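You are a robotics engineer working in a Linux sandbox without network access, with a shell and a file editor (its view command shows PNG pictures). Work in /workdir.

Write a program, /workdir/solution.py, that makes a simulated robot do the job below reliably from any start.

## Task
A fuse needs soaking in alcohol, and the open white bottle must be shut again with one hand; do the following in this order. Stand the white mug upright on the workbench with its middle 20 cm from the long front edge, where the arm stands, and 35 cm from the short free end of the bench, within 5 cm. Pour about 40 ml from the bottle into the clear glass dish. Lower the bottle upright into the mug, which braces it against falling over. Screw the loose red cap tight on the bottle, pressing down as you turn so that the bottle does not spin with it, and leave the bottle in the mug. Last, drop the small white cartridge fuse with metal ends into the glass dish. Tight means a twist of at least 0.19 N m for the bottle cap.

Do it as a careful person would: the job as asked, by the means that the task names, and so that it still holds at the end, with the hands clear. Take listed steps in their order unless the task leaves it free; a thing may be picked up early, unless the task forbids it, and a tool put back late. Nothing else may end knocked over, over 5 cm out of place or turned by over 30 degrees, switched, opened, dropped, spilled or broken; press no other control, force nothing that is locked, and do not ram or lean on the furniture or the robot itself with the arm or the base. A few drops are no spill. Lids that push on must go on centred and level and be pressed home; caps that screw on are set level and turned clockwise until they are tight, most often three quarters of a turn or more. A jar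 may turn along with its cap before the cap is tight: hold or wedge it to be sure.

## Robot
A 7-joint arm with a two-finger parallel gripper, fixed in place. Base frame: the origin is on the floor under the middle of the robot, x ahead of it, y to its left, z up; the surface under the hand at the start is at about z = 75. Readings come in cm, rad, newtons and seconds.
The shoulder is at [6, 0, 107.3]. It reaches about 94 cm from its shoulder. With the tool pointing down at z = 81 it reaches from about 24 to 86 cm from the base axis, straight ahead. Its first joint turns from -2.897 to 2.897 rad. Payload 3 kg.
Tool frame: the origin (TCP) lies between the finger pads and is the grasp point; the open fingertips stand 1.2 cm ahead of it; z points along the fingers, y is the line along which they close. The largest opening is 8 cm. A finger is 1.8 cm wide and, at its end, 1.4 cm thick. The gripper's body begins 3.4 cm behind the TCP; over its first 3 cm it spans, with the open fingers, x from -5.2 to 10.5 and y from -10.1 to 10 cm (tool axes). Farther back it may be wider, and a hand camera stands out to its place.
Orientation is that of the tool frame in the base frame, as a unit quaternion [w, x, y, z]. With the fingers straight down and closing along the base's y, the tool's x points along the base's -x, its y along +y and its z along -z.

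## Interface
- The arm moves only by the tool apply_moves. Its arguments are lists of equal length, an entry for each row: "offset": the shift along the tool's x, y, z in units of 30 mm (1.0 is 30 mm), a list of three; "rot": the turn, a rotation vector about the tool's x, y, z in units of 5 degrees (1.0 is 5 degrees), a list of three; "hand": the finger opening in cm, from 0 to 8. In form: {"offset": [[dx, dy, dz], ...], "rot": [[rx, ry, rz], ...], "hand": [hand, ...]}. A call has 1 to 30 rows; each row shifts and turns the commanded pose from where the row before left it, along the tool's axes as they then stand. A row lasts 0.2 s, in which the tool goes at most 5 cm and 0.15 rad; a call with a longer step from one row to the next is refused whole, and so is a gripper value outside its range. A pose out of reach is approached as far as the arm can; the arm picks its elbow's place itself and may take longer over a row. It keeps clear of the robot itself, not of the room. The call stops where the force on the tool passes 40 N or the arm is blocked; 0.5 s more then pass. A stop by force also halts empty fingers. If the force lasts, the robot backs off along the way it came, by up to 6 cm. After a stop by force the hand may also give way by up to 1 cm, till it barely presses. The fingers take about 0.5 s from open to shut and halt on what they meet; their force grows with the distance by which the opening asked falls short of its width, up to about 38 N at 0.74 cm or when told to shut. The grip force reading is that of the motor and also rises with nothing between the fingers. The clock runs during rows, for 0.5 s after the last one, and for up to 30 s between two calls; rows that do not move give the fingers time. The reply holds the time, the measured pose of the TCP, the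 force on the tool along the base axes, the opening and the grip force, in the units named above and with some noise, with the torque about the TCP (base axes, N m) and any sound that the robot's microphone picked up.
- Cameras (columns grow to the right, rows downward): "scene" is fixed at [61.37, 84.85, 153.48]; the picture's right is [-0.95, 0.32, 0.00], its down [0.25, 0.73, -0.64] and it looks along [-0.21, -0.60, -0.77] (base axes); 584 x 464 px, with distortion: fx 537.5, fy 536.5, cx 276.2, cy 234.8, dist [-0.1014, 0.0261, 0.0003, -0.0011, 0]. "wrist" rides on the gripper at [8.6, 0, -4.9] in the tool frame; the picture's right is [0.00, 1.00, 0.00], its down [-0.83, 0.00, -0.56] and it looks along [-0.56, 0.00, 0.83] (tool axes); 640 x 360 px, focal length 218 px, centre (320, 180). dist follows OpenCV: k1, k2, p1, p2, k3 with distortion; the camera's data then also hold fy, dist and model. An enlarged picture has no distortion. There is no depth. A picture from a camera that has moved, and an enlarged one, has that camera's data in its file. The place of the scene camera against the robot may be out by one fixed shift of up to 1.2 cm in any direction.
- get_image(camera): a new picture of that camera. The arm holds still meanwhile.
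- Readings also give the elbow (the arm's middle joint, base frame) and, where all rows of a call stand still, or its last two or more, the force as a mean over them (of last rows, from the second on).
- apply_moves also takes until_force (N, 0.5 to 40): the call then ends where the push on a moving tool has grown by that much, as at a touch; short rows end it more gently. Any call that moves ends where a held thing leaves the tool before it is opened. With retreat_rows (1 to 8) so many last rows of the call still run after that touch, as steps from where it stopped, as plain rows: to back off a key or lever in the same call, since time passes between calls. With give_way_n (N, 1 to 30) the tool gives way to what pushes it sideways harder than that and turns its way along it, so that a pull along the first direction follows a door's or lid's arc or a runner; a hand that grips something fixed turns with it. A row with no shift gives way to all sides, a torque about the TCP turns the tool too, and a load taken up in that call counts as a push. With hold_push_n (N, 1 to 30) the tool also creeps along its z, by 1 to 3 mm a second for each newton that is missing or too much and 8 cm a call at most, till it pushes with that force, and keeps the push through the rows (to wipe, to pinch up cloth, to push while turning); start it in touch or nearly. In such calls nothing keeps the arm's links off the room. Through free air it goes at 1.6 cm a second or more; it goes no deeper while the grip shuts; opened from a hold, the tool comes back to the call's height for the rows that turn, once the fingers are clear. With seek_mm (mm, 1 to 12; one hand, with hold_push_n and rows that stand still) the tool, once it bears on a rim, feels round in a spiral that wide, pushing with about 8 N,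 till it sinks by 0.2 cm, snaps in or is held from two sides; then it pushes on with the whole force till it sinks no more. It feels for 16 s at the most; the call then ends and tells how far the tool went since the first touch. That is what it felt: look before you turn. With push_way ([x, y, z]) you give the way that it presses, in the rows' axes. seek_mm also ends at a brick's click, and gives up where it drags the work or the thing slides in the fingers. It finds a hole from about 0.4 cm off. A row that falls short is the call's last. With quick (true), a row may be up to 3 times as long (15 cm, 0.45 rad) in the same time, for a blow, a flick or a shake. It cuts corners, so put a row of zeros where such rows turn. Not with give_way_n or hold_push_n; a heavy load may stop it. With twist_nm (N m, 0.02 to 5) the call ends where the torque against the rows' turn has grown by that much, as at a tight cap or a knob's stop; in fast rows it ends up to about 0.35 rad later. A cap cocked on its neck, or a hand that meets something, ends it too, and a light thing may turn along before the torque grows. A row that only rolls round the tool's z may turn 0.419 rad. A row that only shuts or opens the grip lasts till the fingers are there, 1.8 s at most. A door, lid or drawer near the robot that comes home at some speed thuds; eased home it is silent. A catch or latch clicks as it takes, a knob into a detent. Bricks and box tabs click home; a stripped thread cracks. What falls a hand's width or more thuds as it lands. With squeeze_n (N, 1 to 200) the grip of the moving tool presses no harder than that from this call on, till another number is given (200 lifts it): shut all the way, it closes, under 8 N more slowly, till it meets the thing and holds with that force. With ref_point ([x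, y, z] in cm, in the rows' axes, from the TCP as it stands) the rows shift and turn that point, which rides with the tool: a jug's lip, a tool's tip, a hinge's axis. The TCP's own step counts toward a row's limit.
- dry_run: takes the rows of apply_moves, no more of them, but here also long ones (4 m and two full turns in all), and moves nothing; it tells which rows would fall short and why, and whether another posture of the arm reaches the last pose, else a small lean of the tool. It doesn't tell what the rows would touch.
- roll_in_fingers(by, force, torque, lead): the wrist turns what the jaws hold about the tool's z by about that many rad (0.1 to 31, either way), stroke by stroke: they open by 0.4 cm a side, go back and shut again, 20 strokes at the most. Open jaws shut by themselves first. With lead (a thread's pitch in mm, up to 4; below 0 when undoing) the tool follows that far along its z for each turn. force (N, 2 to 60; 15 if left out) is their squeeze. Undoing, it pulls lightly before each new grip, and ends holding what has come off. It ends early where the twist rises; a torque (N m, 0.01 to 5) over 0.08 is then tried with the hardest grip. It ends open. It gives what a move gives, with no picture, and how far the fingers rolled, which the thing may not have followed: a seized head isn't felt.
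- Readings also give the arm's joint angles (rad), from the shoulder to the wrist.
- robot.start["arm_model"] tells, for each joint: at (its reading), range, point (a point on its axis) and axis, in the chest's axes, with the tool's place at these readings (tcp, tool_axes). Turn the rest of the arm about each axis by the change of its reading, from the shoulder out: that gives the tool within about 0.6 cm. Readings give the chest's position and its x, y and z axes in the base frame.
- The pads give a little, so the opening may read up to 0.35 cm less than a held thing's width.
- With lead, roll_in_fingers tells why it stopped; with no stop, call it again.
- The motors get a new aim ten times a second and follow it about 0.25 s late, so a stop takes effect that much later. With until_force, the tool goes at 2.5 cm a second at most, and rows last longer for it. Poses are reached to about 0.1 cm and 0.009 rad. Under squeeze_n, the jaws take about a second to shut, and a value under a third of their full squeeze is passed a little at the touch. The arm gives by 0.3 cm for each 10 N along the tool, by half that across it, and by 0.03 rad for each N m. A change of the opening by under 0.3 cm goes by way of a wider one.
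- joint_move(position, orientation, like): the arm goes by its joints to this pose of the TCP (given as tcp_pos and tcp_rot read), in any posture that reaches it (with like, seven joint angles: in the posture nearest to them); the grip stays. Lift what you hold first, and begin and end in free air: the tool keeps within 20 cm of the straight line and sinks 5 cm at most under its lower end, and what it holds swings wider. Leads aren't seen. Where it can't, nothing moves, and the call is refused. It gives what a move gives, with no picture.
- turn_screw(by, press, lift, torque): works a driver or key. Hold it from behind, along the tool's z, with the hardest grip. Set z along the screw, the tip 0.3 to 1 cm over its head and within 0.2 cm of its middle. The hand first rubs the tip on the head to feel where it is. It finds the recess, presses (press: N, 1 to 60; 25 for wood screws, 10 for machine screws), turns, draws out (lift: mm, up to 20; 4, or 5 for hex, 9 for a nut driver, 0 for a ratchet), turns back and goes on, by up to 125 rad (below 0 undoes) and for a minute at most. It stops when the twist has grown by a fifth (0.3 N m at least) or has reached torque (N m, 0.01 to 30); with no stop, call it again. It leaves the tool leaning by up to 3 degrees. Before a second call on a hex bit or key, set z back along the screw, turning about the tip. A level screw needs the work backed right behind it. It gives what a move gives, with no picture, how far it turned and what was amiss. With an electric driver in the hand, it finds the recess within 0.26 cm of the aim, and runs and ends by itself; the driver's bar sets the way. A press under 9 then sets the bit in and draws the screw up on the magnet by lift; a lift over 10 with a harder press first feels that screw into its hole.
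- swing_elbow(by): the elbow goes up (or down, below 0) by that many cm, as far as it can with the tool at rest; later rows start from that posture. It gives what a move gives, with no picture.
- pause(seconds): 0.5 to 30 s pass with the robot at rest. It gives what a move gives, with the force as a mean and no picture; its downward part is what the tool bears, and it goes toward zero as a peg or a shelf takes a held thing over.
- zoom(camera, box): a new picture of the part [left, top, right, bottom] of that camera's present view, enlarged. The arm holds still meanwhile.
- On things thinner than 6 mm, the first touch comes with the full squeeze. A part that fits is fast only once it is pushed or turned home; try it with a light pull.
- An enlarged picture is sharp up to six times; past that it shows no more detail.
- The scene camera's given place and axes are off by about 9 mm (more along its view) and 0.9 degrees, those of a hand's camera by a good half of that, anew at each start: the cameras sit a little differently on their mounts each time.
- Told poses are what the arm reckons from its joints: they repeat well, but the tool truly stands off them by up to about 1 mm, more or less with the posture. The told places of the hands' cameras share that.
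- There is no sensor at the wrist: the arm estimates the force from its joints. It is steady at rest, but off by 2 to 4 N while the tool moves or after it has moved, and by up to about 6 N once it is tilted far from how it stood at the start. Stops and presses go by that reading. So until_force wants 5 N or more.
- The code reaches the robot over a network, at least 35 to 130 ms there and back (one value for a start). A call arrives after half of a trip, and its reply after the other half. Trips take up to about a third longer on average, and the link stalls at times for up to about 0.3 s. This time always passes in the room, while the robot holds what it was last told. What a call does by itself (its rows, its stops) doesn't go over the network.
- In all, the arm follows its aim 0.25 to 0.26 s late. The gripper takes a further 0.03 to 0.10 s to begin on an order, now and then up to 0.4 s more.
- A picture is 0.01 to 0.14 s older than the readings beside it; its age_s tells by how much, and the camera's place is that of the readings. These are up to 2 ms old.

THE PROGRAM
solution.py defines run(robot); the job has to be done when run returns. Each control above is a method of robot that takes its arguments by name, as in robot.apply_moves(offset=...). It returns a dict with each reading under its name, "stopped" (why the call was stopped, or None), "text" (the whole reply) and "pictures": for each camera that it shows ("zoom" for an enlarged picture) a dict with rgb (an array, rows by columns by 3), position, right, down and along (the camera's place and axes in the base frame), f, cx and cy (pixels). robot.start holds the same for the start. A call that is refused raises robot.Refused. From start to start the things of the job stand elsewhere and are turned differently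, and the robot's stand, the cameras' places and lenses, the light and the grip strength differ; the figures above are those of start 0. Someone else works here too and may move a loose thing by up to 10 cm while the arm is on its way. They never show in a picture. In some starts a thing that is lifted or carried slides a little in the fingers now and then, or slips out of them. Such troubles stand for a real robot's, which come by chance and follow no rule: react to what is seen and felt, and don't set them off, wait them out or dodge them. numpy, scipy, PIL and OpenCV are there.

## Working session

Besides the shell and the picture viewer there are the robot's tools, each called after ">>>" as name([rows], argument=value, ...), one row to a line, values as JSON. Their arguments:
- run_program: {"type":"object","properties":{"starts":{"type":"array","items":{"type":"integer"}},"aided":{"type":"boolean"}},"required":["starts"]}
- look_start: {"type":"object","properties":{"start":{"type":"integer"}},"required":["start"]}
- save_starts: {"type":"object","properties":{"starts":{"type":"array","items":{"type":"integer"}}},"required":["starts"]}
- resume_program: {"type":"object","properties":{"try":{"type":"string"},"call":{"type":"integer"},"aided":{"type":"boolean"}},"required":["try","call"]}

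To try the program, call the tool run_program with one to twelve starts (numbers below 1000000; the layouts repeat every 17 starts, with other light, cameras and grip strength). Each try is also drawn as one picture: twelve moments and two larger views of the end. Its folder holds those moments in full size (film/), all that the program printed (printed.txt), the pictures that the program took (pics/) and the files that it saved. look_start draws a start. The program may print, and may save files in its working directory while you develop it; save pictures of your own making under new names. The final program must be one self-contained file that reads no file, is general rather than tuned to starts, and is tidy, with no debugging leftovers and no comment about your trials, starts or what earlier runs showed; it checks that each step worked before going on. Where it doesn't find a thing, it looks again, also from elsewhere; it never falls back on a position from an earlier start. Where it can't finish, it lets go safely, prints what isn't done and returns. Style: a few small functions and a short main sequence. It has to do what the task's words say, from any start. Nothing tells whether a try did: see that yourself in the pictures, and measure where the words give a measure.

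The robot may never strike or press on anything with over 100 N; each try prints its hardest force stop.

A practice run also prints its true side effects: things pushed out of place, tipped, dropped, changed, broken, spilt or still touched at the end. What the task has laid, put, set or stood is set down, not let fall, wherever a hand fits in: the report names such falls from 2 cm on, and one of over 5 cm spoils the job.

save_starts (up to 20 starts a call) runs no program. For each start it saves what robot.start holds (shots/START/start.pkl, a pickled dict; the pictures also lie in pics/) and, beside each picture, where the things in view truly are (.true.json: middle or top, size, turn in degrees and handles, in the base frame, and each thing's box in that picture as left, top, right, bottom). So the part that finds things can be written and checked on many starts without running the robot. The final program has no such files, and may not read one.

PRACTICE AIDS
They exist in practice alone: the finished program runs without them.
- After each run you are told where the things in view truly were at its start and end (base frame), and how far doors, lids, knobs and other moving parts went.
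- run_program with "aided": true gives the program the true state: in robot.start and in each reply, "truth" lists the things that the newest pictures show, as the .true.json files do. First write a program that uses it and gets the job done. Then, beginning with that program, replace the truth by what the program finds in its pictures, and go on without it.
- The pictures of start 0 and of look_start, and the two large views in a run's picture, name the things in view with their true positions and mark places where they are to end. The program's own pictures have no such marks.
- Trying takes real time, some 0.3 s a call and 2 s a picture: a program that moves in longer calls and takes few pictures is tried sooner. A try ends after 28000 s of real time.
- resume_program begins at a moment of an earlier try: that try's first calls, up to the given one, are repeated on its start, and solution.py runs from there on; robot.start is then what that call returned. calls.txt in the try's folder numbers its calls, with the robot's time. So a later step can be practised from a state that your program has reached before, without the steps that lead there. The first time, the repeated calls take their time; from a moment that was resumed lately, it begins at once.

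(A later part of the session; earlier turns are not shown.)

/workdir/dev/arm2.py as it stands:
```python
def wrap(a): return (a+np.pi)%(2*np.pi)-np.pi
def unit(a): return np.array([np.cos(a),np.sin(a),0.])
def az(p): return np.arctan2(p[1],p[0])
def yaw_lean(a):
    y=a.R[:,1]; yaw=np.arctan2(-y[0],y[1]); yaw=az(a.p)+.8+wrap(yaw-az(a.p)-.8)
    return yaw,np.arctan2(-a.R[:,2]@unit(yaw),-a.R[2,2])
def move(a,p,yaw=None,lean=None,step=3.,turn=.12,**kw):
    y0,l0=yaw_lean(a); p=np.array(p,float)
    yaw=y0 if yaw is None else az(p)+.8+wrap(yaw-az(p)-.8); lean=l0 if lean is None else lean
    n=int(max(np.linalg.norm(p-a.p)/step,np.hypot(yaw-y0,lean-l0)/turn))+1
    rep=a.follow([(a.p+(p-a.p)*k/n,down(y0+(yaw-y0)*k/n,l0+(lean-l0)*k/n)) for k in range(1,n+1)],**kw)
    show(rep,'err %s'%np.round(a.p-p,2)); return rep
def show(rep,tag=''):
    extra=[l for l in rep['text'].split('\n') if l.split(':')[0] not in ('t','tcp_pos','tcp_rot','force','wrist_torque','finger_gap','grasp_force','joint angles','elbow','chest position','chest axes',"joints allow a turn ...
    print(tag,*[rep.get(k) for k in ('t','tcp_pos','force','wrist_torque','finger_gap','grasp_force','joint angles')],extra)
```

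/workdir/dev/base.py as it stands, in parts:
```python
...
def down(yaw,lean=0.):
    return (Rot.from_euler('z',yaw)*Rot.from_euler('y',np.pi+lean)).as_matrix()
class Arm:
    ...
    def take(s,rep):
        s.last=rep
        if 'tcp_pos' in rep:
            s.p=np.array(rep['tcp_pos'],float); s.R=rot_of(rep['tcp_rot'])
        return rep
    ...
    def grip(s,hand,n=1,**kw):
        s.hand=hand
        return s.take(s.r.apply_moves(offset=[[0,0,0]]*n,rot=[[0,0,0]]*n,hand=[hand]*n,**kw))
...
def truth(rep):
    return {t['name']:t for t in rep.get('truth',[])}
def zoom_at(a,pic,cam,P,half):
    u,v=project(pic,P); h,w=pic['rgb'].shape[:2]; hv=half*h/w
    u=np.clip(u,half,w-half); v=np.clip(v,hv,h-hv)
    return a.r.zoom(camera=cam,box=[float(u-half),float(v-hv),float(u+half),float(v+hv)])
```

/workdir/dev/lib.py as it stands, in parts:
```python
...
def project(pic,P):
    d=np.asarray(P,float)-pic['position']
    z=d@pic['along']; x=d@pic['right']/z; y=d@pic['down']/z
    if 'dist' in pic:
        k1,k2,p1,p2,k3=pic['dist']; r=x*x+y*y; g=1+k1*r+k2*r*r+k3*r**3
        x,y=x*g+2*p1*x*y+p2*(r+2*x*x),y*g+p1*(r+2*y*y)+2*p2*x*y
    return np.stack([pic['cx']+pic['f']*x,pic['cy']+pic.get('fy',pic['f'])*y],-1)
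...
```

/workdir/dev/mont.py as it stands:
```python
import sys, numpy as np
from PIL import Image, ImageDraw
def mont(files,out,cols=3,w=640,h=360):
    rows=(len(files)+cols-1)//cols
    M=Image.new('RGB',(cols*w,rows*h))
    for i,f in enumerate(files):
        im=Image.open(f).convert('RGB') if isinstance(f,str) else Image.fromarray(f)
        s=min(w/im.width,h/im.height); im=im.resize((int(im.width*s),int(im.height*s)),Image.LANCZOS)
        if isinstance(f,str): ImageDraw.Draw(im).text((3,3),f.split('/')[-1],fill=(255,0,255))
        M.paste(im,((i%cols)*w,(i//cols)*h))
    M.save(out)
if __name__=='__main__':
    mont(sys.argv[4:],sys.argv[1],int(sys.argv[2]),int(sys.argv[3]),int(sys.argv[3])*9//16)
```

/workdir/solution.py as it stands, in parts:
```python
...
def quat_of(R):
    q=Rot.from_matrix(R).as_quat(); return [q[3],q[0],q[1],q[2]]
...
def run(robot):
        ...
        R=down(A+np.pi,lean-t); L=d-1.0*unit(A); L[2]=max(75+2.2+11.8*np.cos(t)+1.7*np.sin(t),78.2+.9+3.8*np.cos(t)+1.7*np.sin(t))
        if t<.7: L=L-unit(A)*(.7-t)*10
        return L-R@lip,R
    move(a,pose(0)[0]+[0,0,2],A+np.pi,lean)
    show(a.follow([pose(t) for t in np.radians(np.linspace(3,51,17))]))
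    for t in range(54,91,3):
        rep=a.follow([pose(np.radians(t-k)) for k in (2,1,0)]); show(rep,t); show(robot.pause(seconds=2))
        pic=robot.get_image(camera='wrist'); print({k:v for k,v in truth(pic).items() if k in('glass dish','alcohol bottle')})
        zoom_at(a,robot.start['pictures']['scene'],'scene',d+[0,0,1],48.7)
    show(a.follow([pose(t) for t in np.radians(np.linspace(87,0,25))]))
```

View /workdir/pics/m.png

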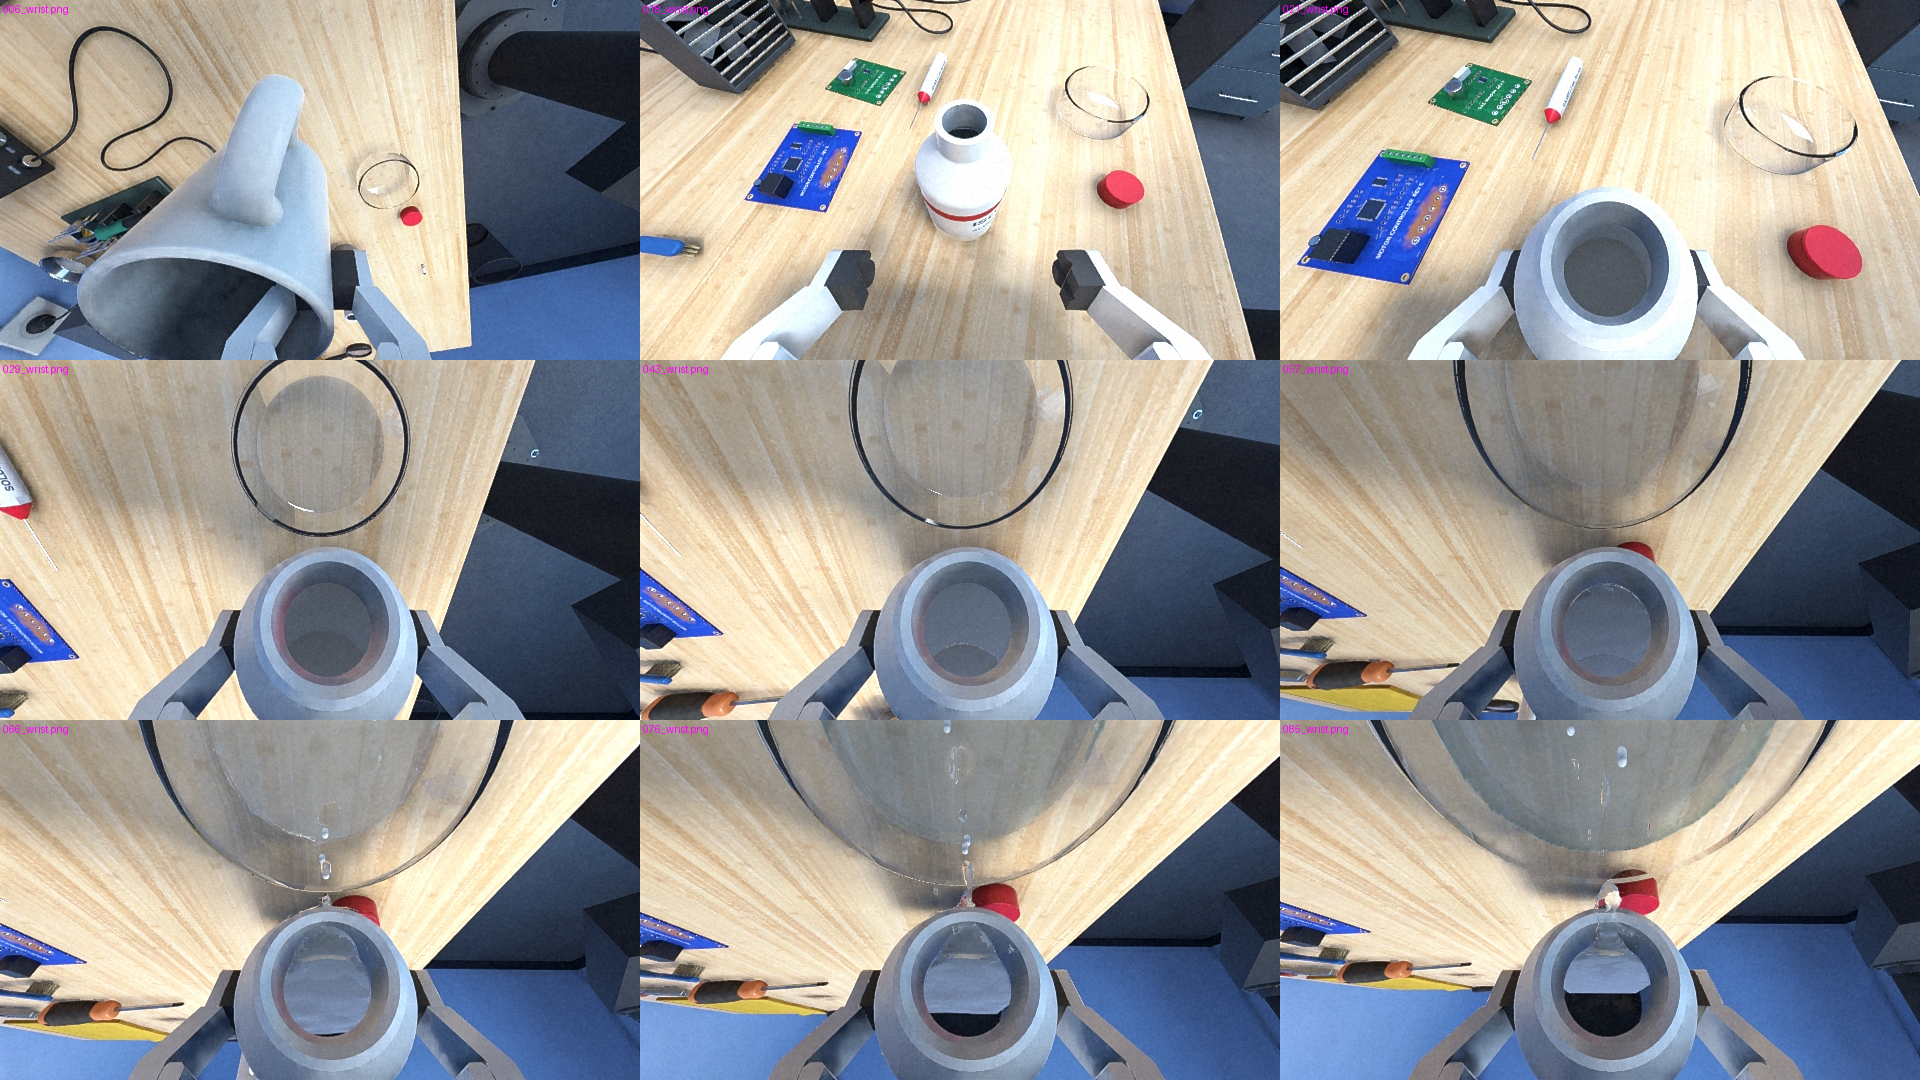

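```bash
cd /workdir; cat dev/base.py dev/arm2.py > solution.py; cat >> solution.py <<'E'
def look(a,P,yaw,lean,dist,off,half):
    R=down(yaw,lean); ray=down(yaw,lean+off)@np.array([-.56,0,.83])
    move(a,P-dist*ray-R@np.array([8.6,0,-4.9]),yaw,lean)
    pic=a.r.get_image(camera='wrist')['pictures']['wrist']
    return zoom_at(a,pic,'wrist',P,half)
def run(robot):
    a=Arm(robot); a.hand=0
    b=np.array([49.4,50.3,80.9]); d=np.array([52.3,31.5,76.6])
    A=az(b)-np.radians(75); lean=np.radians(62); R=down(A+np.pi,lean)
    g=b.copy(); g[2]=81.2; g-=0.3*unit(A)
    move(a,a.p+[0,0,3]); move(a,g+[0,0,4],A+np.pi,lean); move(a,g+[0,0,.7]); move(a,g-[0,0,.4],step=.25,until_force=6)
    show(a.grip(8)); move(a,g-7*R[:,2]); move(a,a.p+[0,0,16])
    print(truth(robot.get_image(camera='wrist'))['alcohol bottle'])
    zoom_at(a,pickle.loads(SC),'scene',d,48.7)
    yaw=np.radians(45)
    move(a,[45,25,100],yaw,0)
    look(a,d,yaw,np.radians(10),22,np.radians(24),90)
    look(a,d,yaw,np.radians(0),22,np.radians(0),90)
    look(a,d,yaw,np.radians(0),20,np.radians(-16),90)
    look(a,d,yaw,np.radians(-10),22,np.radians(-16),90)
    look(a,d,yaw,np.radians(-20),24,np.radians(-20),90)
E
python3 - <<'E'
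import pickle
s=pickle.load(open('/workdir/shots/0/start.pkl','rb'))['pictures']['scene']
s={k:(v.tolist() if hasattr(v,'tolist') else v) for k,v in s.items() if k!='rgb'}
t=open('/workdir/solution.py').read().replace("pickle.loads(SC)","robot.get_image(camera='scene')['pictures']['scene']")
open('/workdir/solution.py','w').write(t)
E
```

```text
(no output)
```

>>> resume_program(try="runs/004_start0", call=75, aided=true)

```text
start 0: the program ran to its end; ended at 111 s after 26 calls; force stops 0; side effects: none; picture: runs/005_start0/film.png
truly, at the start (base frame, cm): mug middle [68.0, 27.9, 79.7], turned -56.0 degrees; workbench top top [80.6, 45.3, 75.0], turned -135.0 degrees; alcohol bottle middle [49.4, 50.3, 80.9], turned -127.0 degrees; glass dish middle [52.3, 31.5, 76.6], turned -153.0 degrees; cartridge fuse middle [31.8, 48.8, 75.3], turned -135.0 degrees; bottle cap middle [43.8, 36.8, 75.7], turned -135.0 degrees
truly, at the end (base frame, cm): mug middle [29.9, 65.9, 79.7], turned -42.0 degrees; workbench top top [80.6, 45.3, 75.0], turned -135.0 degrees; alcohol bottle middle [49.4, 50.3, 80.9], turned -127.0 degrees; glass dish middle [52.3, 31.5, 76.6], turned -153.0 degrees; cartridge fuse middle [31.8, 48.8, 75.3], turned -135.0 degrees; bottle cap middle [43.8, 36.8, 75.7], turned -135.0 degrees; solder wire dispenser middle [64.6, 46.5, 75.8], turned 47.0 degrees; sensor board middle [70.7, 52.3, 75.6], turned -51.0 degrees; controller board middle [61.5, 61.5, 75.8], turned -38.0 degrees
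truly, parts that move: fume extractor switch turns from -12 (shut) to 12 (open) degrees: -12 at the start, -12 to -12 on the way, -12 at the end; extractor rotor turns from 0 (shut) to 360 (open) degrees: 0 at the start, 0 to 0 on the way, 0 at the end
err [-0.02 -0.02  0.  ] 91.0 [45.55, 37.98, 86.27] [-0.3, 0.8, -1.8] [0.07, 0.07, -0.03] 5.5 22.3 [1.306, 0.565, -0.276, 2.021, -0.979, 1.196, -0.646] []
err [-0.06  0.05 -0.01] 92.6 [49.08, 50.5, 85.19] [-1.6, -1.1, -0.5] [0.29, 0.02, 0.24] 5.5 22.7 [1.306, 0.784, -0.255, 1.676, -1.052, 1.121, -0.808] []
err [ 0.02 -0.01  0.02] 93.5 [49.16, 50.44, 81.92] [-0.1, -0.9, -0.2] [0.34, 0.15, 0.19] 5.5 22.4 [1.299, 0.852, -0.251, 1.648, -1.065, 1.096, -0.771] []
STOP stopped in row 5: the force on the tool changed by as much as was asked; the commanded pose now lies on the row's line, as far along as the tool got
err [0.04 0.03 0.38] 95.2 [49.18, 50.48, 81.18] [0.5, 0.0, 1.0] [0.23, 0.19, 0.07] 5.5 22.8 [1.297, 0.867, -0.248, 1.639, -1.063, 1.093, -0.764] ["stopped in row 5: the force on the tool changed by as much as was asked; the commanded pose now lies on the row's line, as far along as the tool got"]
 96.1 [49.18, 50.48, 81.18] [0.4, 0.2, 0.9] [0.2, 0.2, 0.08] 8.0 0.1 [1.297, 0.867, -0.248, 1.639, -1.063, 1.093, -0.764] ['mean force: [0.44, 0.18, 0.97]']
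err [-0.06 -0.07 -0.03] 97.3 [43.7, 53.42, 84.46] [0.8, 0.6, 0.2] [0.21, 0.19, -0.04] 8.0 0.0 [1.365, 0.805, -0.202, 1.644, -1.016, 1.204, -0.78] []
err [-0.04  0.04 -0.05] 99.0 [43.66, 53.46, 100.41] [-0.4, 0.0, -1.3] [0.12, 0.06, 0.07] 8.0 0.0 [1.372, 0.52, -0.192, 1.695, -1.007, 1.342, -0.972] []
{'name': 'alcohol bottle', 'centre': [49.4, 50.3, 80.9], 'size': [5.6, 5.6, 11.8], 'yaw': -127.0, 'tilt': 0, 'foot_top_z': [75.0, 86.8]}
err [-0.11  0.   -0.05] 103.4 [44.89, 25.0, 99.95] [-0.8, 1.8, -0.5] [-0.09, -0.02, 0.07] 8.0 0.1 [0.984, -0.175, -0.41, 2.45, -0.091, 0.85, -0.145] []
err [ 0.09 -0.05  0.07] 105.3 [57.78, 36.84, 92.38] [-0.8, 2.1, 1.3] [-0.2, -0.11, 0.2] 8.0 0.1 [0.915, 0.541, -0.337, 1.698, 0.157, 1.107, -0.258] []
err [-0.04  0.06 -0.04] 107.0 [49.63, 28.93, 89.92] [0.5, 3.0, -0.4] [-0.23, 0.06, 0.04] 8.0 0.0 [0.948, 0.206, -0.358, 2.316, 0.117, 0.63, -0.279] []
err [ 0.03 -0.08  0.02] 108.2 [47.56, 26.65, 84.59] [0.0, 3.2, -0.6] [-0.23, 0.06, 0.11] 8.0 0.2 [0.96, 0.271, -0.363, 2.419, 0.206, 0.475, -0.358] []
err [-0.03  0.04  0.07] 109.3 [45.37, 24.64, 84.35] [1.6, 1.5, -1.1] [0.01, 0.23, 0.11] 8.0 0.2 [0.859, 0.195, -0.241, 2.604, 0.424, 0.195, -0.572] []
err [ 0.    0.   -0.04] 110.8 [42.87, 22.07, 81.52] [-0.4, 1.2, -0.4] [-0.06, -0.07, 0.1] 8.0 0.1 [-0.175, 0.387, 0.848, 2.7, 0.916, -0.283, -1.136] []
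```

```bash
cd /workdir; P=runs/005_start0/pics; python3 dev/mont.py pics/m.png 3 640 $(ls $P/*zoom.png | tail -6)
```

```text
(no output)
```

View /workdir/pics/m.png

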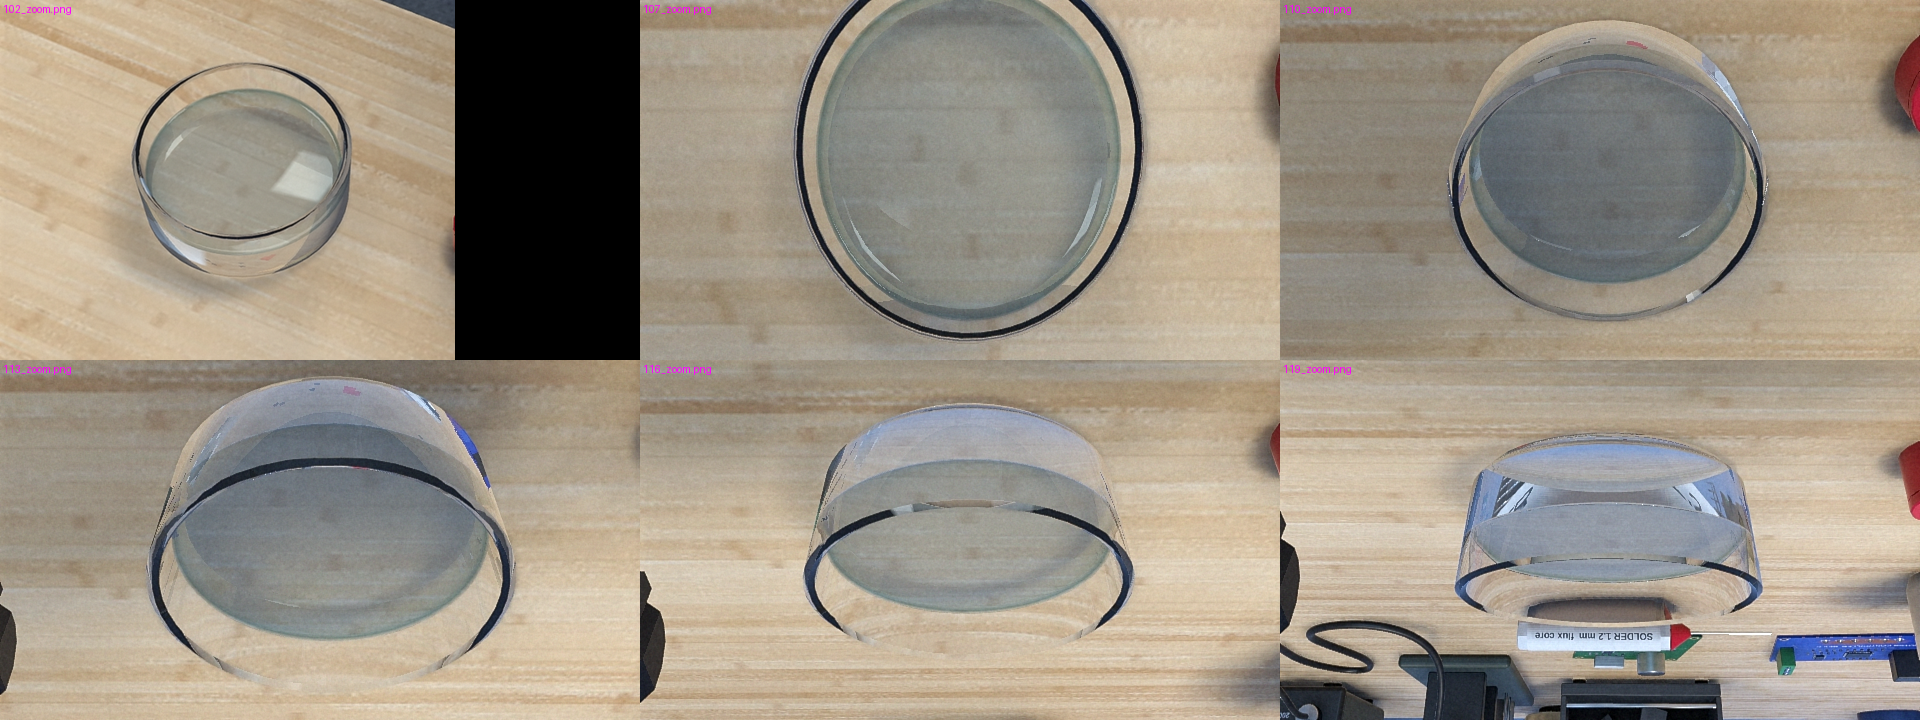

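```bash
cd /workdir; cat > dev/util.py <<'E'
import json, numpy as np, cv2
from PIL import Image
from mont import mont
def load(f):
    p=json.load(open(f.replace('.png','.json'))); p={k:(np.array(v) if isinstance(v,list) else v) for k,v in p.items()}
    p['rgb']=np.array(Image.open(f).convert('RGB')); return p
E
cat > dev/ov.py <<'E'
from lib import *; from util import *
from scipy.optimize import least_squares
def circ(c,r,z,n=200):
    t=np.linspace(0,2*np.pi,n); return np.c_[c[0]+r*np.cos(t),c[1]+r*np.sin(t),np.full(n,z)]
def draw(p,cs,s=2):
    im=cv2.resize(p['rgb'],None,fx=s,fy=s,interpolation=cv2.INTER_CUBIC)
    for C in cs:
        for u,v in project(p,C)[::3]: cv2.circle(im,(int(u*s),int(v*s)),1,(0,255,0),-1)
    return im
def back(p,uv,z):
    d=p['along']+(uv[0]-p['cx'])/p['f']*p['right']+(uv[1]-p['cy'])/p['f']*p['down']; return p['position']+d*(z-p['position'][2])/d[2]
p=load('../runs/003_start0/pics/002_zoom.png')
c=back(p,(305.5,115.5),86.8); print(c)
a=draw(p,[circ(c,1.3,86.8),circ(c,1.0,86.8),circ(c,1.3,85.2),circ(c,2.8,83.2),circ(c,2.8,75.2)])[100:800,300:900]
p=load('../runs/005_start0/pics/110_zoom.png'); c=back(p,(327.5,182),78.2); print(c)
b=draw(p,[circ(c,4.1,78.2),circ(c,3.85,78.2),circ(c,3.8,76.6)])[:,280:1050]
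p=load('../runs/004_start0/pics/018_wrist.png'); c=back(p,(325,121),86.8); print(c)
d=draw(p,[circ(c,1.3,86.8),circ(c,1.0,86.8),circ(c,1.3,85.2),circ(c,2.8,83.2),circ(c,2.8,75.2)],4)[350:1050,1000:1600]
mont([a,b,d],'../pics/m.png',3,640,700)
E
cd dev; python3 ov.py
```

```text
[48.80222366 49.79793297 86.8       ]
[51.43929212 30.92595353 78.2       ]
[49.60383298 49.99744363 86.8       ]
```

View /workdir/pics/m.png

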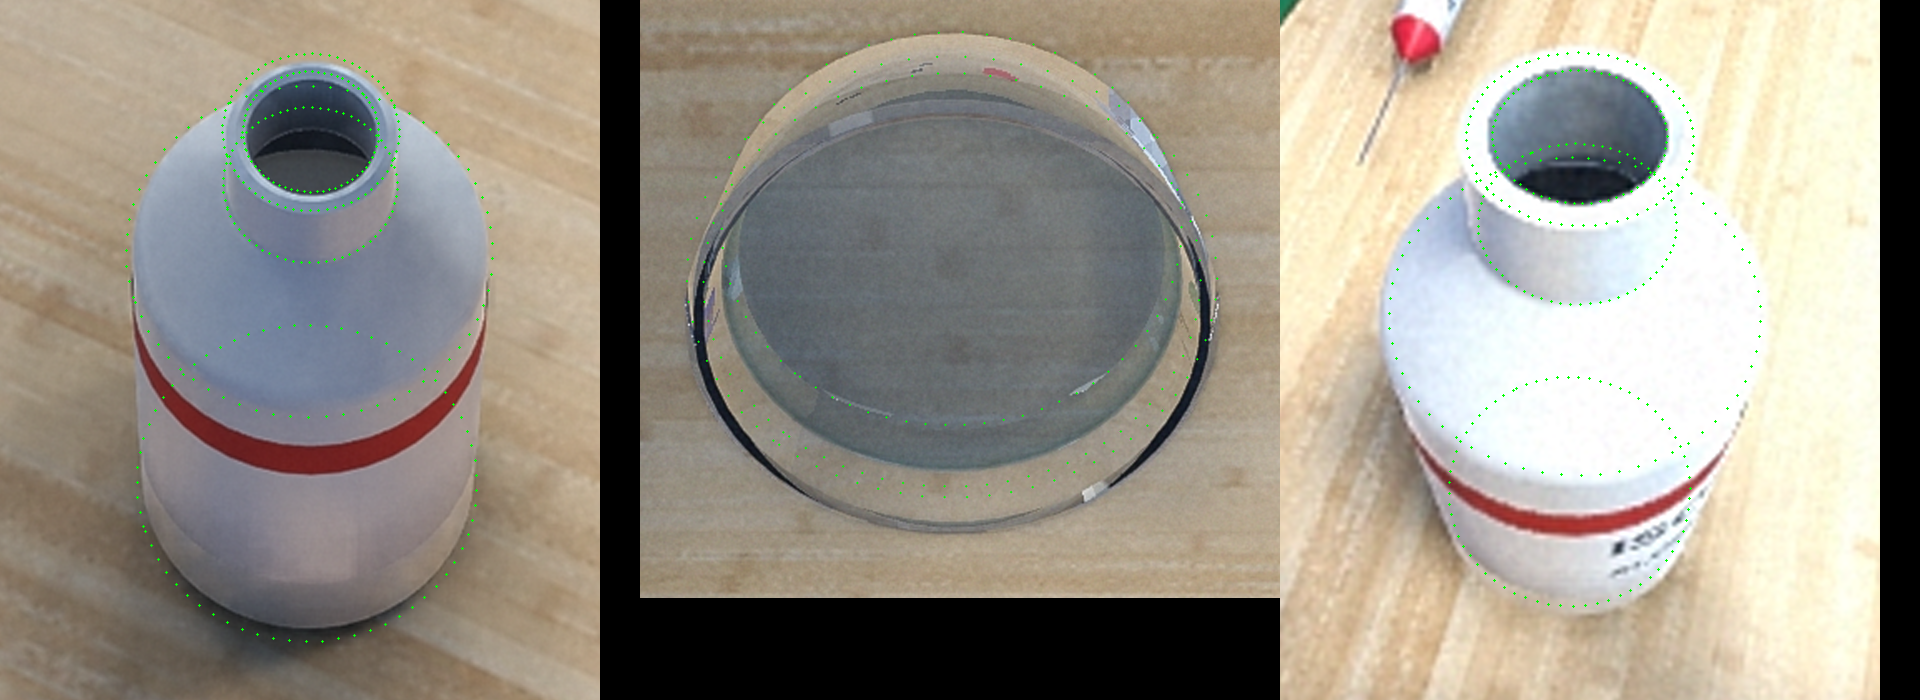

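```bash
cd /workdir; tail -2 runs/005_start0/calls.txt; cat dev/base.py dev/arm2.py > solution.py; cat >> solution.py <<'E'
def tr(a,*names):
    T=truth(a.r.get_image(camera='wrist'))
    for n in names:
        if n in T: print('   T',n,T[n]['centre'],T[n]['yaw'],T[n].get('tilt'))
    return T
def run(robot):
    a=Arm(robot)
    b=np.array([49.4,50.3,86.8]); m=np.array([29.9,65.9,84.5]); c=np.array([43.8,36.8,76.5])
    move(a,a.p+[0,0,14]); yaw=az(b)
    move(a,b+[0,0,7],yaw,0,hand=5); tr(a); move(a,b-[0,0,.3],step=1.5); show(a.grip(0,squeeze_n=200),'grip'); tr(a,'alcohol bottle')
    move(a,b+[0,0,11.5],step=1.5); tr(a,'alcohol bottle')
    move(a,[m[0],m[1],98.3],yaw); tr(a,'alcohol bottle','mug'); move(a,[m[0],m[1],88.5],step=1.); move(a,[m[0],m[1],86],step=.25,until_force=6)
    show(a.grip(5)); tr(a,'alcohol bottle','mug'); top=a.p+[0,0,.3]
    move(a,a.p+[0,0,8]); move(a,c+[0,0,18],yaw); move(a,c+[0,0,6],hand=5.5); tr(a); move(a,[c[0],c[1],76.45],step=1.); show(a.grip(0)); tr(a,'bottle cap')
    move(a,[c[0],c[1],93]); move(a,[m[0],m[1],93],az(m)+3.4); tr(a,'bottle cap','alcohol bottle')
    move(a,top+[0,0,2.5],step=1); tr(a); move(a,top-[0,0,.5],step=.2,until_force=6); tr(a,'bottle cap','alcohol bottle')
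    z=lambda n:[[0,0,0]]*n
    show(a.take(robot.apply_moves(offset=z(8),rot=z(8),hand=[0]*8,hold_push_n=25))); tr(a,'bottle cap','alcohol bottle')
    for k in range(6):
        rep=a.take(robot.apply_moves(offset=z(10),rot=[[0,0,1.0]]*10,hand=[0]*10,hold_push_n=25,twist_nm=.3)); show(rep,k); tr(a,'bottle cap','alcohol bottle','mug')
        if rep['stopped']: break
E
```

```text
100 110.8 s get_image
101 110.9 s zoom
```

>>> resume_program(try="runs/005_start0", call=101, aided=true)

```text
start 0: the program ran to its end; ended at 161 s after 37 calls; force stops 1, the hardest at 50 N; side effects: alcohol cap is still touched; picture: runs/006_start0/film.png
truly, at the start (base frame, cm): mug middle [68.0, 27.9, 79.7], turned -56.0 degrees; workbench top top [80.6, 45.3, 75.0], turned -135.0 degrees; alcohol bottle middle [49.4, 50.3, 80.9], turned -127.0 degrees; glass dish middle [52.3, 31.5, 76.6], turned -153.0 degrees; cartridge fuse middle [31.8, 48.8, 75.3], turned -135.0 degrees; bottle cap middle [43.8, 36.8, 75.7], turned -135.0 degrees
truly, at the end (base frame, cm): mug middle [29.8, 66.0, 79.8], turned -42.0 degrees; workbench top top [80.6, 45.3, 75.0], turned -135.0 degrees; alcohol bottle middle [28.4, 67.5, 82.0], turned -105.0 degrees; glass dish middle [52.3, 31.5, 76.6], turned -153.0 degrees; cartridge fuse middle [31.8, 48.8, 75.3], turned -135.0 degrees; bottle cap middle [30.3, 66.3, 87.1], turned -39.0 degrees; cross screwdriver middle [49.9, 76.0, 76.5], turned -130.0 degrees; magnifying glass middle [26.2, 96.9, 75.9], turned -115.0 degrees; controller board middle [61.5, 61.5, 75.8], turned -38.0 degrees; solder wire dispenser middle [64.6, 46.5, 75.8], turned 47.0 degrees; sensor board middle [70.7, 52.3, 75.6], turned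 -51.0 degrees
truly, parts that move: fume extractor switch turns from -12 (shut) to 12 (open) degrees: -12 at the start, -12 to -12 on the way, -12 at the end; extractor rotor turns from 0 (shut) to 360 (open) degrees: 0 at the start, 0 to 0 on the way, 0 at the end
ops so far: 1, the hardest at 50 N']
 135.4 [43.8, 36.83, 76.44] [0.2, 1.7, 0.4] [-0.08, 0.0, 0.07] 3.2 38.3 [0.204, 0.616, 0.489, 2.229, -0.693, 0.433, 0.456] ['mean force: [-0.04, 1.6, 0.46]', 'stops so far: 1, the hardest at 50 N']
   T bottle cap [43.8, 36.8, 75.8] -135.0 0
err [ 0.03 -0.1  -0.03] 137.3 [43.83, 36.7, 92.97] [-0.4, 1.7, -1.5] [-0.07, 0.03, -0.04] 3.2 38.1 [-0.096, 0.213, 0.866, 2.295, -0.246, 0.71, 0.143] ['stops so far: 1, the hardest at 50 N']
err [ 0.03 -0.05 -0.06] 144.9 [29.93, 65.85, 92.94] [-0.4, 1.0, -0.7] [0.01, -0.1, 0.12] 3.2 38.3 [0.429, 1.028, 1.154, 1.48, -0.958, 1.281, -2.85] ['stops so far: 1, the hardest at 50 N']
   T bottle cap [29.9, 65.8, 92.3] 80.0 0
   T alcohol bottle [26.6, 68.5, 87.3] -133.0 41
err [-0.13  0.05  0.05] 146.7 [29.78, 66.32, 98.83] [-0.1, 1.7, -1.3] [-0.13, 0.02, -0.01] 3.2 38.3 [0.442, 0.967, 1.194, 1.415, -0.895, 1.37, -2.88] ['stops so far: 1, the hardest at 50 N']
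err [ 0.07 -0.03  0.  ] 150.5 [29.98, 66.24, 95.78] [-0.8, 2.3, 1.7] [-0.24, 0.0, 0.19] 3.2 37.7 [0.433, 1.011, 1.185, 1.442, -0.941, 1.332, -2.862] ['stops so far: 1, the hardest at 50 N']
   T bottle cap [30.0, 66.2, 95.1] 80.0 0
   T alcohol bottle [26.6, 68.5, 87.3] -133.0 41
 152.7 [29.97, 66.22, 91.49] [0.2, 1.0, 6.4] [-0.12, 0.13, 0.11] 3.2 37.7 [0.442, 1.052, 1.138, 1.471, -0.972, 1.26, -2.848] ['mean force: [-0.18, 1.68, 2.14]', 'stops so far: 1, the hardest at 50 N']
   T bottle cap [30.0, 66.2, 90.9] 80.0 1
   T alcohol bottle [26.7, 68.5, 87.3] -133.0 41
0 155.7 [29.99, 66.39, 91.05] [0.7, -1.7, 22.3] [0.4, 0.47, 0.11] 3.2 37.6 [0.48, 0.972, 1.025, 1.499, -0.859, 1.154, -2.023] ['stops so far: 1, the hardest at 50 N']
   T bottle cap [30.0, 66.4, 90.4] 30.0 2
   T alcohol bottle [27.4, 69.5, 87.3] -132.0 48
   T mug [29.8, 66.0, 79.8] -42.0 0
1 158.7 [29.98, 66.13, 88.72] [0.0, 2.5, -0.4] [-0.1, -0.02, 0.05] 3.2 38.0 [0.581, 0.916, 0.862, 1.496, -0.749, 1.1, -1.192] ['stops so far: 1, the hardest at 50 N']
   T bottle cap [30.0, 66.2, 88.2] -20.0 1
   T alcohol bottle [28.3, 67.4, 82.0] -104.0 10
   T mug [29.9, 66.0, 79.8] -42.0 1
2 160.7 [30.31, 66.24, 87.77] [1.1, 1.1, 3.4] [-0.08, 0.06, 0.15] 3.2 37.9 [0.607, 0.897, 0.801, 1.513, -0.705, 1.033, -0.876] ['stops so far: 1, the hardest at 50 N', 'stopped in row 5: the torque grew by the amount asked; the commanded pose is now the measured one']
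   T bottle cap [30.3, 66.3, 87.1] -39.0 0
   T alcohol bottle [28.4, 67.5, 82.0] -105.0 10
   T mug [29.8, 66.0, 79.8] -42.0 0
```

```bash
cd /workdir; sed -i 's/^def show(rep,tag=.*/&/; s/"joints allow a turn/"stops so far","joints allow a turn/' dev/arm2.py; head -22 runs/006_start0/printed.txt | cut -c1-330; P=runs/006_start0/pics; python3 dev/mont.py pics/m.png 3 560 $(ls $P/*wrist.png | tail -14 | head -6)
```

```text
err [-0.01  0.03  0.02] 112.5 [42.89, 22.04, 95.51] [-1.6, 0.8, -1.6] [0.05, -0.16, 0.02] 8.0 0.0 [-0.058, -0.3, 0.695, 2.77, 0.771, 0.344, -0.838] []
err [ 0.04 -0.01 -0.01] 115.0 [49.44, 50.29, 93.79] [0.1, 0.4, 0.6] [0.04, -0.09, 0.01] 5.02 0.1 [0.208, 0.641, 0.771, 1.714, -0.52, 1.0, 0.374] []
err [-0.06  0.1   0.07] 116.6 [49.34, 50.4, 86.57] [0.6, 2.3, -0.2] [-0.24, -0.01, 0.17] 5.02 0.1 [0.262, 0.747, 0.691, 1.726, -0.585, 0.888, 0.408] []
grip 117.6 [49.34, 50.39, 86.55] [1.0, 2.4, -0.1] [-0.22, 0.02, 0.17] 2.56 37.5 [0.262, 0.747, 0.691, 1.726, -0.586, 0.887, 0.408] ['mean force: [0.84, 2.29, -0.1]']
   T alcohol bottle [49.4, 50.4, 80.9] -127.0 0
err [-0.02 -0.11 -0.01] 119.8 [49.38, 50.19, 98.29] [-0.4, 2.0, -2.0] [-0.17, -0.03, 0.05] 2.56 38.2 [0.185, 0.579, 0.806, 1.684, -0.459, 1.08, 0.335] []
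   T alcohol bottle [49.4, 50.2, 92.7] -127.0 0
err [ 0.07  0.04 -0.18] 122.2 [29.97, 65.94, 98.12] [0.2, 1.3, -1.0] [-0.04, 0.01, 0.07] 2.56 38.5 [0.625, 0.712, 0.794, 1.489, -0.536, 1.168, 0.716] []
   T alcohol bottle [30.1, 65.9, 92.5] -127.0 1
   T mug [29.9, 65.9, 79.7] -42.0 0
STOP stopped in row 6: the force on the tool passed its limit at 50 N (the readings are from after the stop); the commanded pose is now the measured one
err [0.05 0.36 7.52] 124.0 [29.95, 66.26, 96.02] [-0.4, 0.4, 3.6] [-0.19, -0.07, 0.05] 2.56 38.3 [0.653, 0.731, 0.759, 1.501, -0.557, 1.121, 0.733] ['stops so far: 1, the hardest at 50 N', 'stopped in row 6: the force on the tool passed its limit at 50 N (the readings are from after the stop); the commanded pose is now the measu
STOP stopped in row 3: the force on the tool changed by as much as was asked; the commanded pose now lies on the row's line, as far along as the tool got
err [0.11 0.34 9.99] 125.1 [30.01, 66.24, 95.99] [-1.2, 1.4, 1.6] [-0.21, -0.11, 0.07] 2.56 37.7 [0.649, 0.73, 0.759, 1.503, -0.553, 1.117, 0.733] ['stops so far: 1, the hardest at 50 N', "stopped in row 3: the force on the tool changed by as much as was asked; the commanded pose now lies on the row's line, as far along as the t
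 126.4 [29.91, 66.27, 95.98] [-0.3, 1.4, -0.9] [-0.08, 0.03, 0.06] 4.96 0.3 [0.646, 0.731, 0.763, 1.504, -0.546, 1.115, 0.73] ['mean force: [-0.24, 1.58, -0.02]', 'stops so far: 1, the hardest at 50 N']
   T alcohol bottle [29.5, 66.5, 90.3] -128.0 7
   T mug [29.9, 65.9, 79.7] -42.0 0
err [ 0.03 -0.01 -0.01] 127.7 [29.94, 66.26, 103.97] [-0.1, 2.1, -0.8] [-0.13, -0.06, 0.09] 4.96 0.0 [0.644, 0.649, 0.794, 1.417, -0.478, 1.258, 0.686] ['stops so far: 1, the hardest at 50 N']
err [ 0.03  0.03 -0.07] 130.6 [43.83, 36.83, 94.43] [-0.9, 3.0, 1.1] [-0.23, 0.06, 0.02] 4.96 0.0 [-0.075, 0.168, 0.848, 2.29, -0.182, 0.733, 0.099] ['stops so far: 1, the hardest at 50 N']
err [0.03 0.04 0.03] 132.0 [43.83, 36.84, 82.53] [-0.7, 0.6, 0.7] [0.01, 0.01, 0.07] 5.47 0.0 [0.096, 0.469, 0.628, 2.279, -0.569, 0.525, 0.37] ['stops so far: 1, the hardest at 50 N']
err [ 0.01  0.03 -0.03] 134.0 [43.81, 36.83, 76.42] [-0.3, 1.7, 0.7] [-0.06, -0.04, 0.05] 5.47 0.1 [0.204, 0.616, 0.489, 2.229, -0.693, 0.433, 0.456] ['stops so far: 1, the hardest at 50 N']
 135.4 [43.8, 36.83, 76.44] [0.2, 1.7, 0.4] [-0.08, 0.0, 0.07] 3.2 38.3 [0.204, 0.616, 0.489, 2.229, -0.693, 0.433, 0.456] ['mean force: [-0.04, 1.6, 0.46]', 'stops so far: 1, the hardest at 50 N']
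```

View /workdir/pics/m.png

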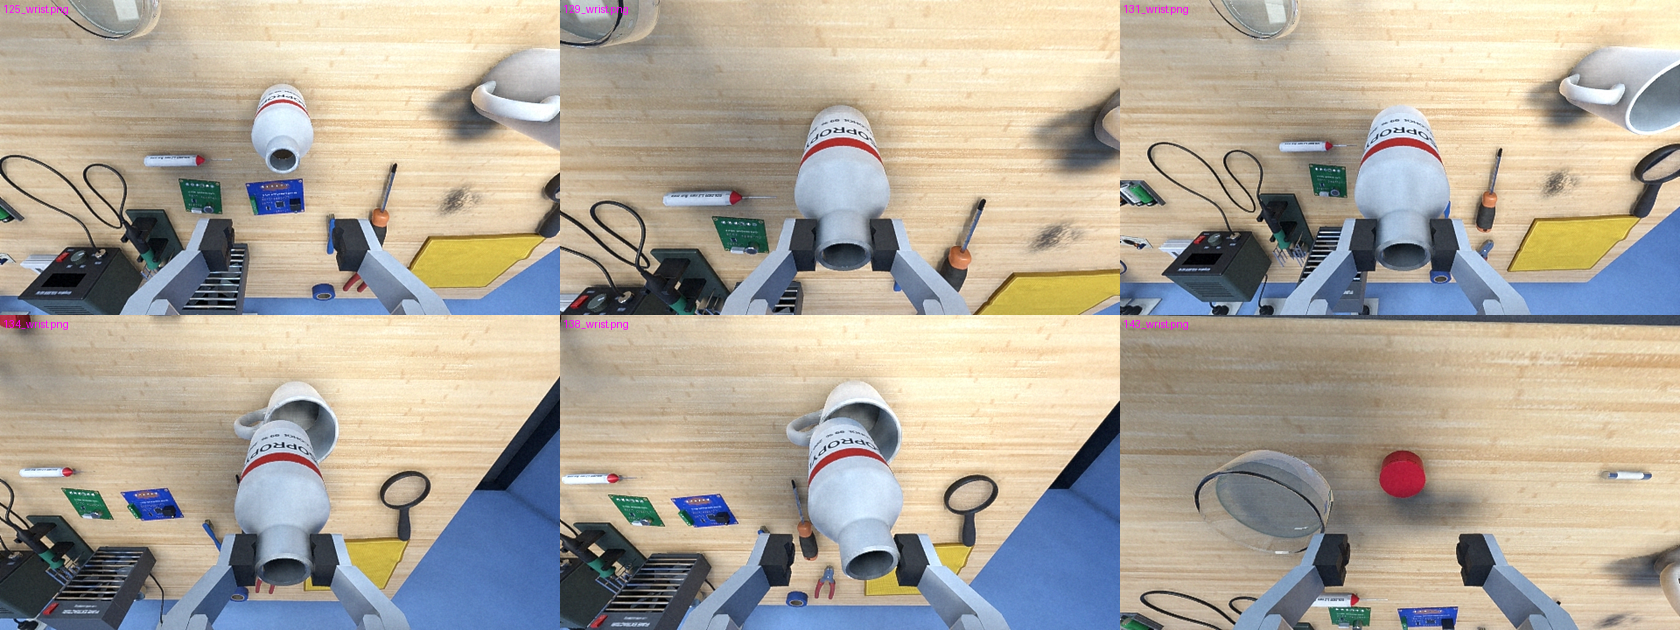

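```bash
cd /workdir; python3 - <<'E'
t=open('solution.py').read()
t=t.replace("m=np.array([29.9,65.9,84.5]);","m=np.array([29.9,65.9,84.5])-1.9*unit(np.radians(-42));")
t=t.replace('"joints allow a turn','"stops so far","joints allow a turn')
t=t.replace("yaw=az(b)\n","yaw=az(b)\n    show(a.take(robot.joint_move(position=[45,45,100],orientation=quat_of(down(yaw)),like=[.8,.3,0,1.9,0,1,0])))\n")
t=t.replace("move(a,[m[0],m[1],88.5],step=1.);","move(a,[m[0],m[1],88.5],step=.5,until_force=8);")
open('solution.py','w').write(t)
E
```

```text
(no output)
```

>>> resume_program(try="runs/005_start0", call=101, aided=true)

```text
start 0: the program ran to its end; ended at 161 s after 36 calls; force stops 0; side effects: alcohol cap is still touched; picture: runs/007_start0/film.png
truly, at the start (base frame, cm): mug middle [68.0, 27.9, 79.7], turned -56.0 degrees; workbench top top [80.6, 45.3, 75.0], turned -135.0 degrees; alcohol bottle middle [49.4, 50.3, 80.9], turned -127.0 degrees; glass dish middle [52.3, 31.5, 76.6], turned -153.0 degrees; cartridge fuse middle [31.8, 48.8, 75.3], turned -135.0 degrees; bottle cap middle [43.8, 36.8, 75.7], turned -135.0 degrees
truly, at the end (base frame, cm): mug middle [29.9, 65.9, 79.7], turned -42.0 degrees; workbench top top [80.6, 45.3, 75.0], turned -135.0 degrees; alcohol bottle middle [28.5, 67.4, 81.6], turned -126.0 degrees; glass dish middle [52.3, 31.5, 76.6], turned -153.0 degrees; cartridge fuse middle [31.8, 48.8, 75.3], turned -135.0 degrees; bottle cap middle [28.5, 67.4, 87.3], turned 19.0 degrees; cross screwdriver middle [49.9, 76.0, 76.5], turned -130.0 degrees; magnifying glass middle [26.2, 96.9, 75.9], turned -115.0 degrees; controller board middle [61.5, 61.5, 75.8], turned -38.0 degrees
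truly, parts that move: fume extractor switch turns from -12 (shut) to 12 (open) degrees: -12 at the start, -12 to -12 on the way, -12 at the end; extractor rotor turns from 0 (shut) to 360 (open) degrees: 0 at the start, 0 to 0 on the way, 0 at the end
 0.068, 2.283, -0.01, 0.744, -0.019] []
err [-0.13  0.03  0.  ] 136.9 [43.67, 36.83, 82.5] [-1.1, 1.7, 0.0] [-0.06, -0.07, 0.05] 5.47 0.0 [0.74, 0.372, 0.031, 2.302, -0.026, 0.466, -0.007] []
err [ 0.07  0.1  -0.03] 138.9 [43.87, 36.9, 76.42] [0.4, 1.6, 0.3] [-0.07, 0.09, 0.07] 5.47 0.1 [0.742, 0.531, 0.026, 2.262, -0.04, 0.347, 0.003] []
 140.3 [43.87, 36.88, 76.42] [0.4, 1.8, 0.1] [-0.09, 0.04, 0.04] 3.2 38.0 [0.742, 0.531, 0.026, 2.262, -0.04, 0.347, 0.003] ['mean force: [0.5, 1.67, 0.05]']
   T bottle cap [43.8, 36.8, 75.8] -135.0 0
err [ 0.   -0.11 -0.03] 142.2 [43.8, 36.69, 92.97] [0.4, 2.0, -1.7] [-0.07, 0.11, 0.16] 3.2 37.9 [0.71, 0.141, 0.059, 2.292, -0.014, 0.707, -0.017] []
err [ 0.02  0.06 -0.07] 149.7 [28.51, 67.23, 92.93] [0.3, 1.3, 0.6] [0.01, -0.05, 0.12] 3.2 37.8 [0.764, 0.747, 0.634, 1.491, -0.483, 1.066, -3.063] []
   T bottle cap [28.5, 67.3, 92.3] 81.0 0
   T alcohol bottle [28.5, 67.2, 81.6] -127.0 0
err [ 0.   -0.06  0.06] 150.9 [28.4, 67.1, 90.04] [-0.2, 2.3, 1.1] [-0.18, 0.07, 0.08] 3.2 37.5 [0.77, 0.782, 0.618, 1.511, -0.506, 1.016, -3.047] []
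STOP stopped in row 14: the force on the tool changed by as much as was asked; the commanded pose now lies on the row's line, as far along as the tool got
err [-0.02  0.01  1.07] 154.2 [28.38, 67.17, 88.05] [0.0, 1.3, 1.0] [-0.1, -0.09, 0.14] 3.2 38.1 [0.791, 0.805, 0.585, 1.511, -0.496, 0.979, -3.054] ["stopped in row 14: the force on the tool changed by as much as was asked; the commanded pose now lies on the row's line, as far along as the tool got"]
   T bottle cap [28.4, 67.2, 87.4] 81.0 0
   T alcohol bottle [28.4, 67.2, 81.6] -127.0 0
 156.4 [28.4, 67.3, 88.02] [-1.0, -3.0, 24.7] [-0.33, 0.05, 0.07] 3.2 37.8 [0.792, 0.81, 0.585, 1.508, -0.499, 0.976, -3.053] ['mean force: [-1.38, -2.68, 21.39]']
   T bottle cap [28.4, 67.4, 87.4] 81.0 0
   T alcohol bottle [28.4, 67.3, 81.6] -127.0 0
0 159.2 [28.42, 67.35, 87.98] [-3.9, -0.4, 23.0] [-0.28, 0.06, -0.01] 3.2 38.4 [0.895, 0.768, 0.445, 1.515, -0.377, 0.942, -2.25] []
   T bottle cap [28.5, 67.4, 87.3] 32.0 0
   T alcohol bottle [28.5, 67.4, 81.6] -127.0 0
   T mug [29.9, 65.9, 79.7] -42.0 0
1 160.7 [28.4, 67.31, 87.99] [-0.5, 2.0, 2.0] [-0.13, 0.03, 0.13] 3.2 38.0 [0.922, 0.756, 0.41, 1.522, -0.349, 0.932, -2.04] ['stopped in row 3: the torque grew by the amount asked; the commanded pose is now the measured one']
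   T bottle cap [28.5, 67.4, 87.3] 19.0 0
   T alcohol bottle [28.5, 67.4, 81.6] -126.0 0
   T mug [29.9, 65.9, 79.7] -42.0 0
```

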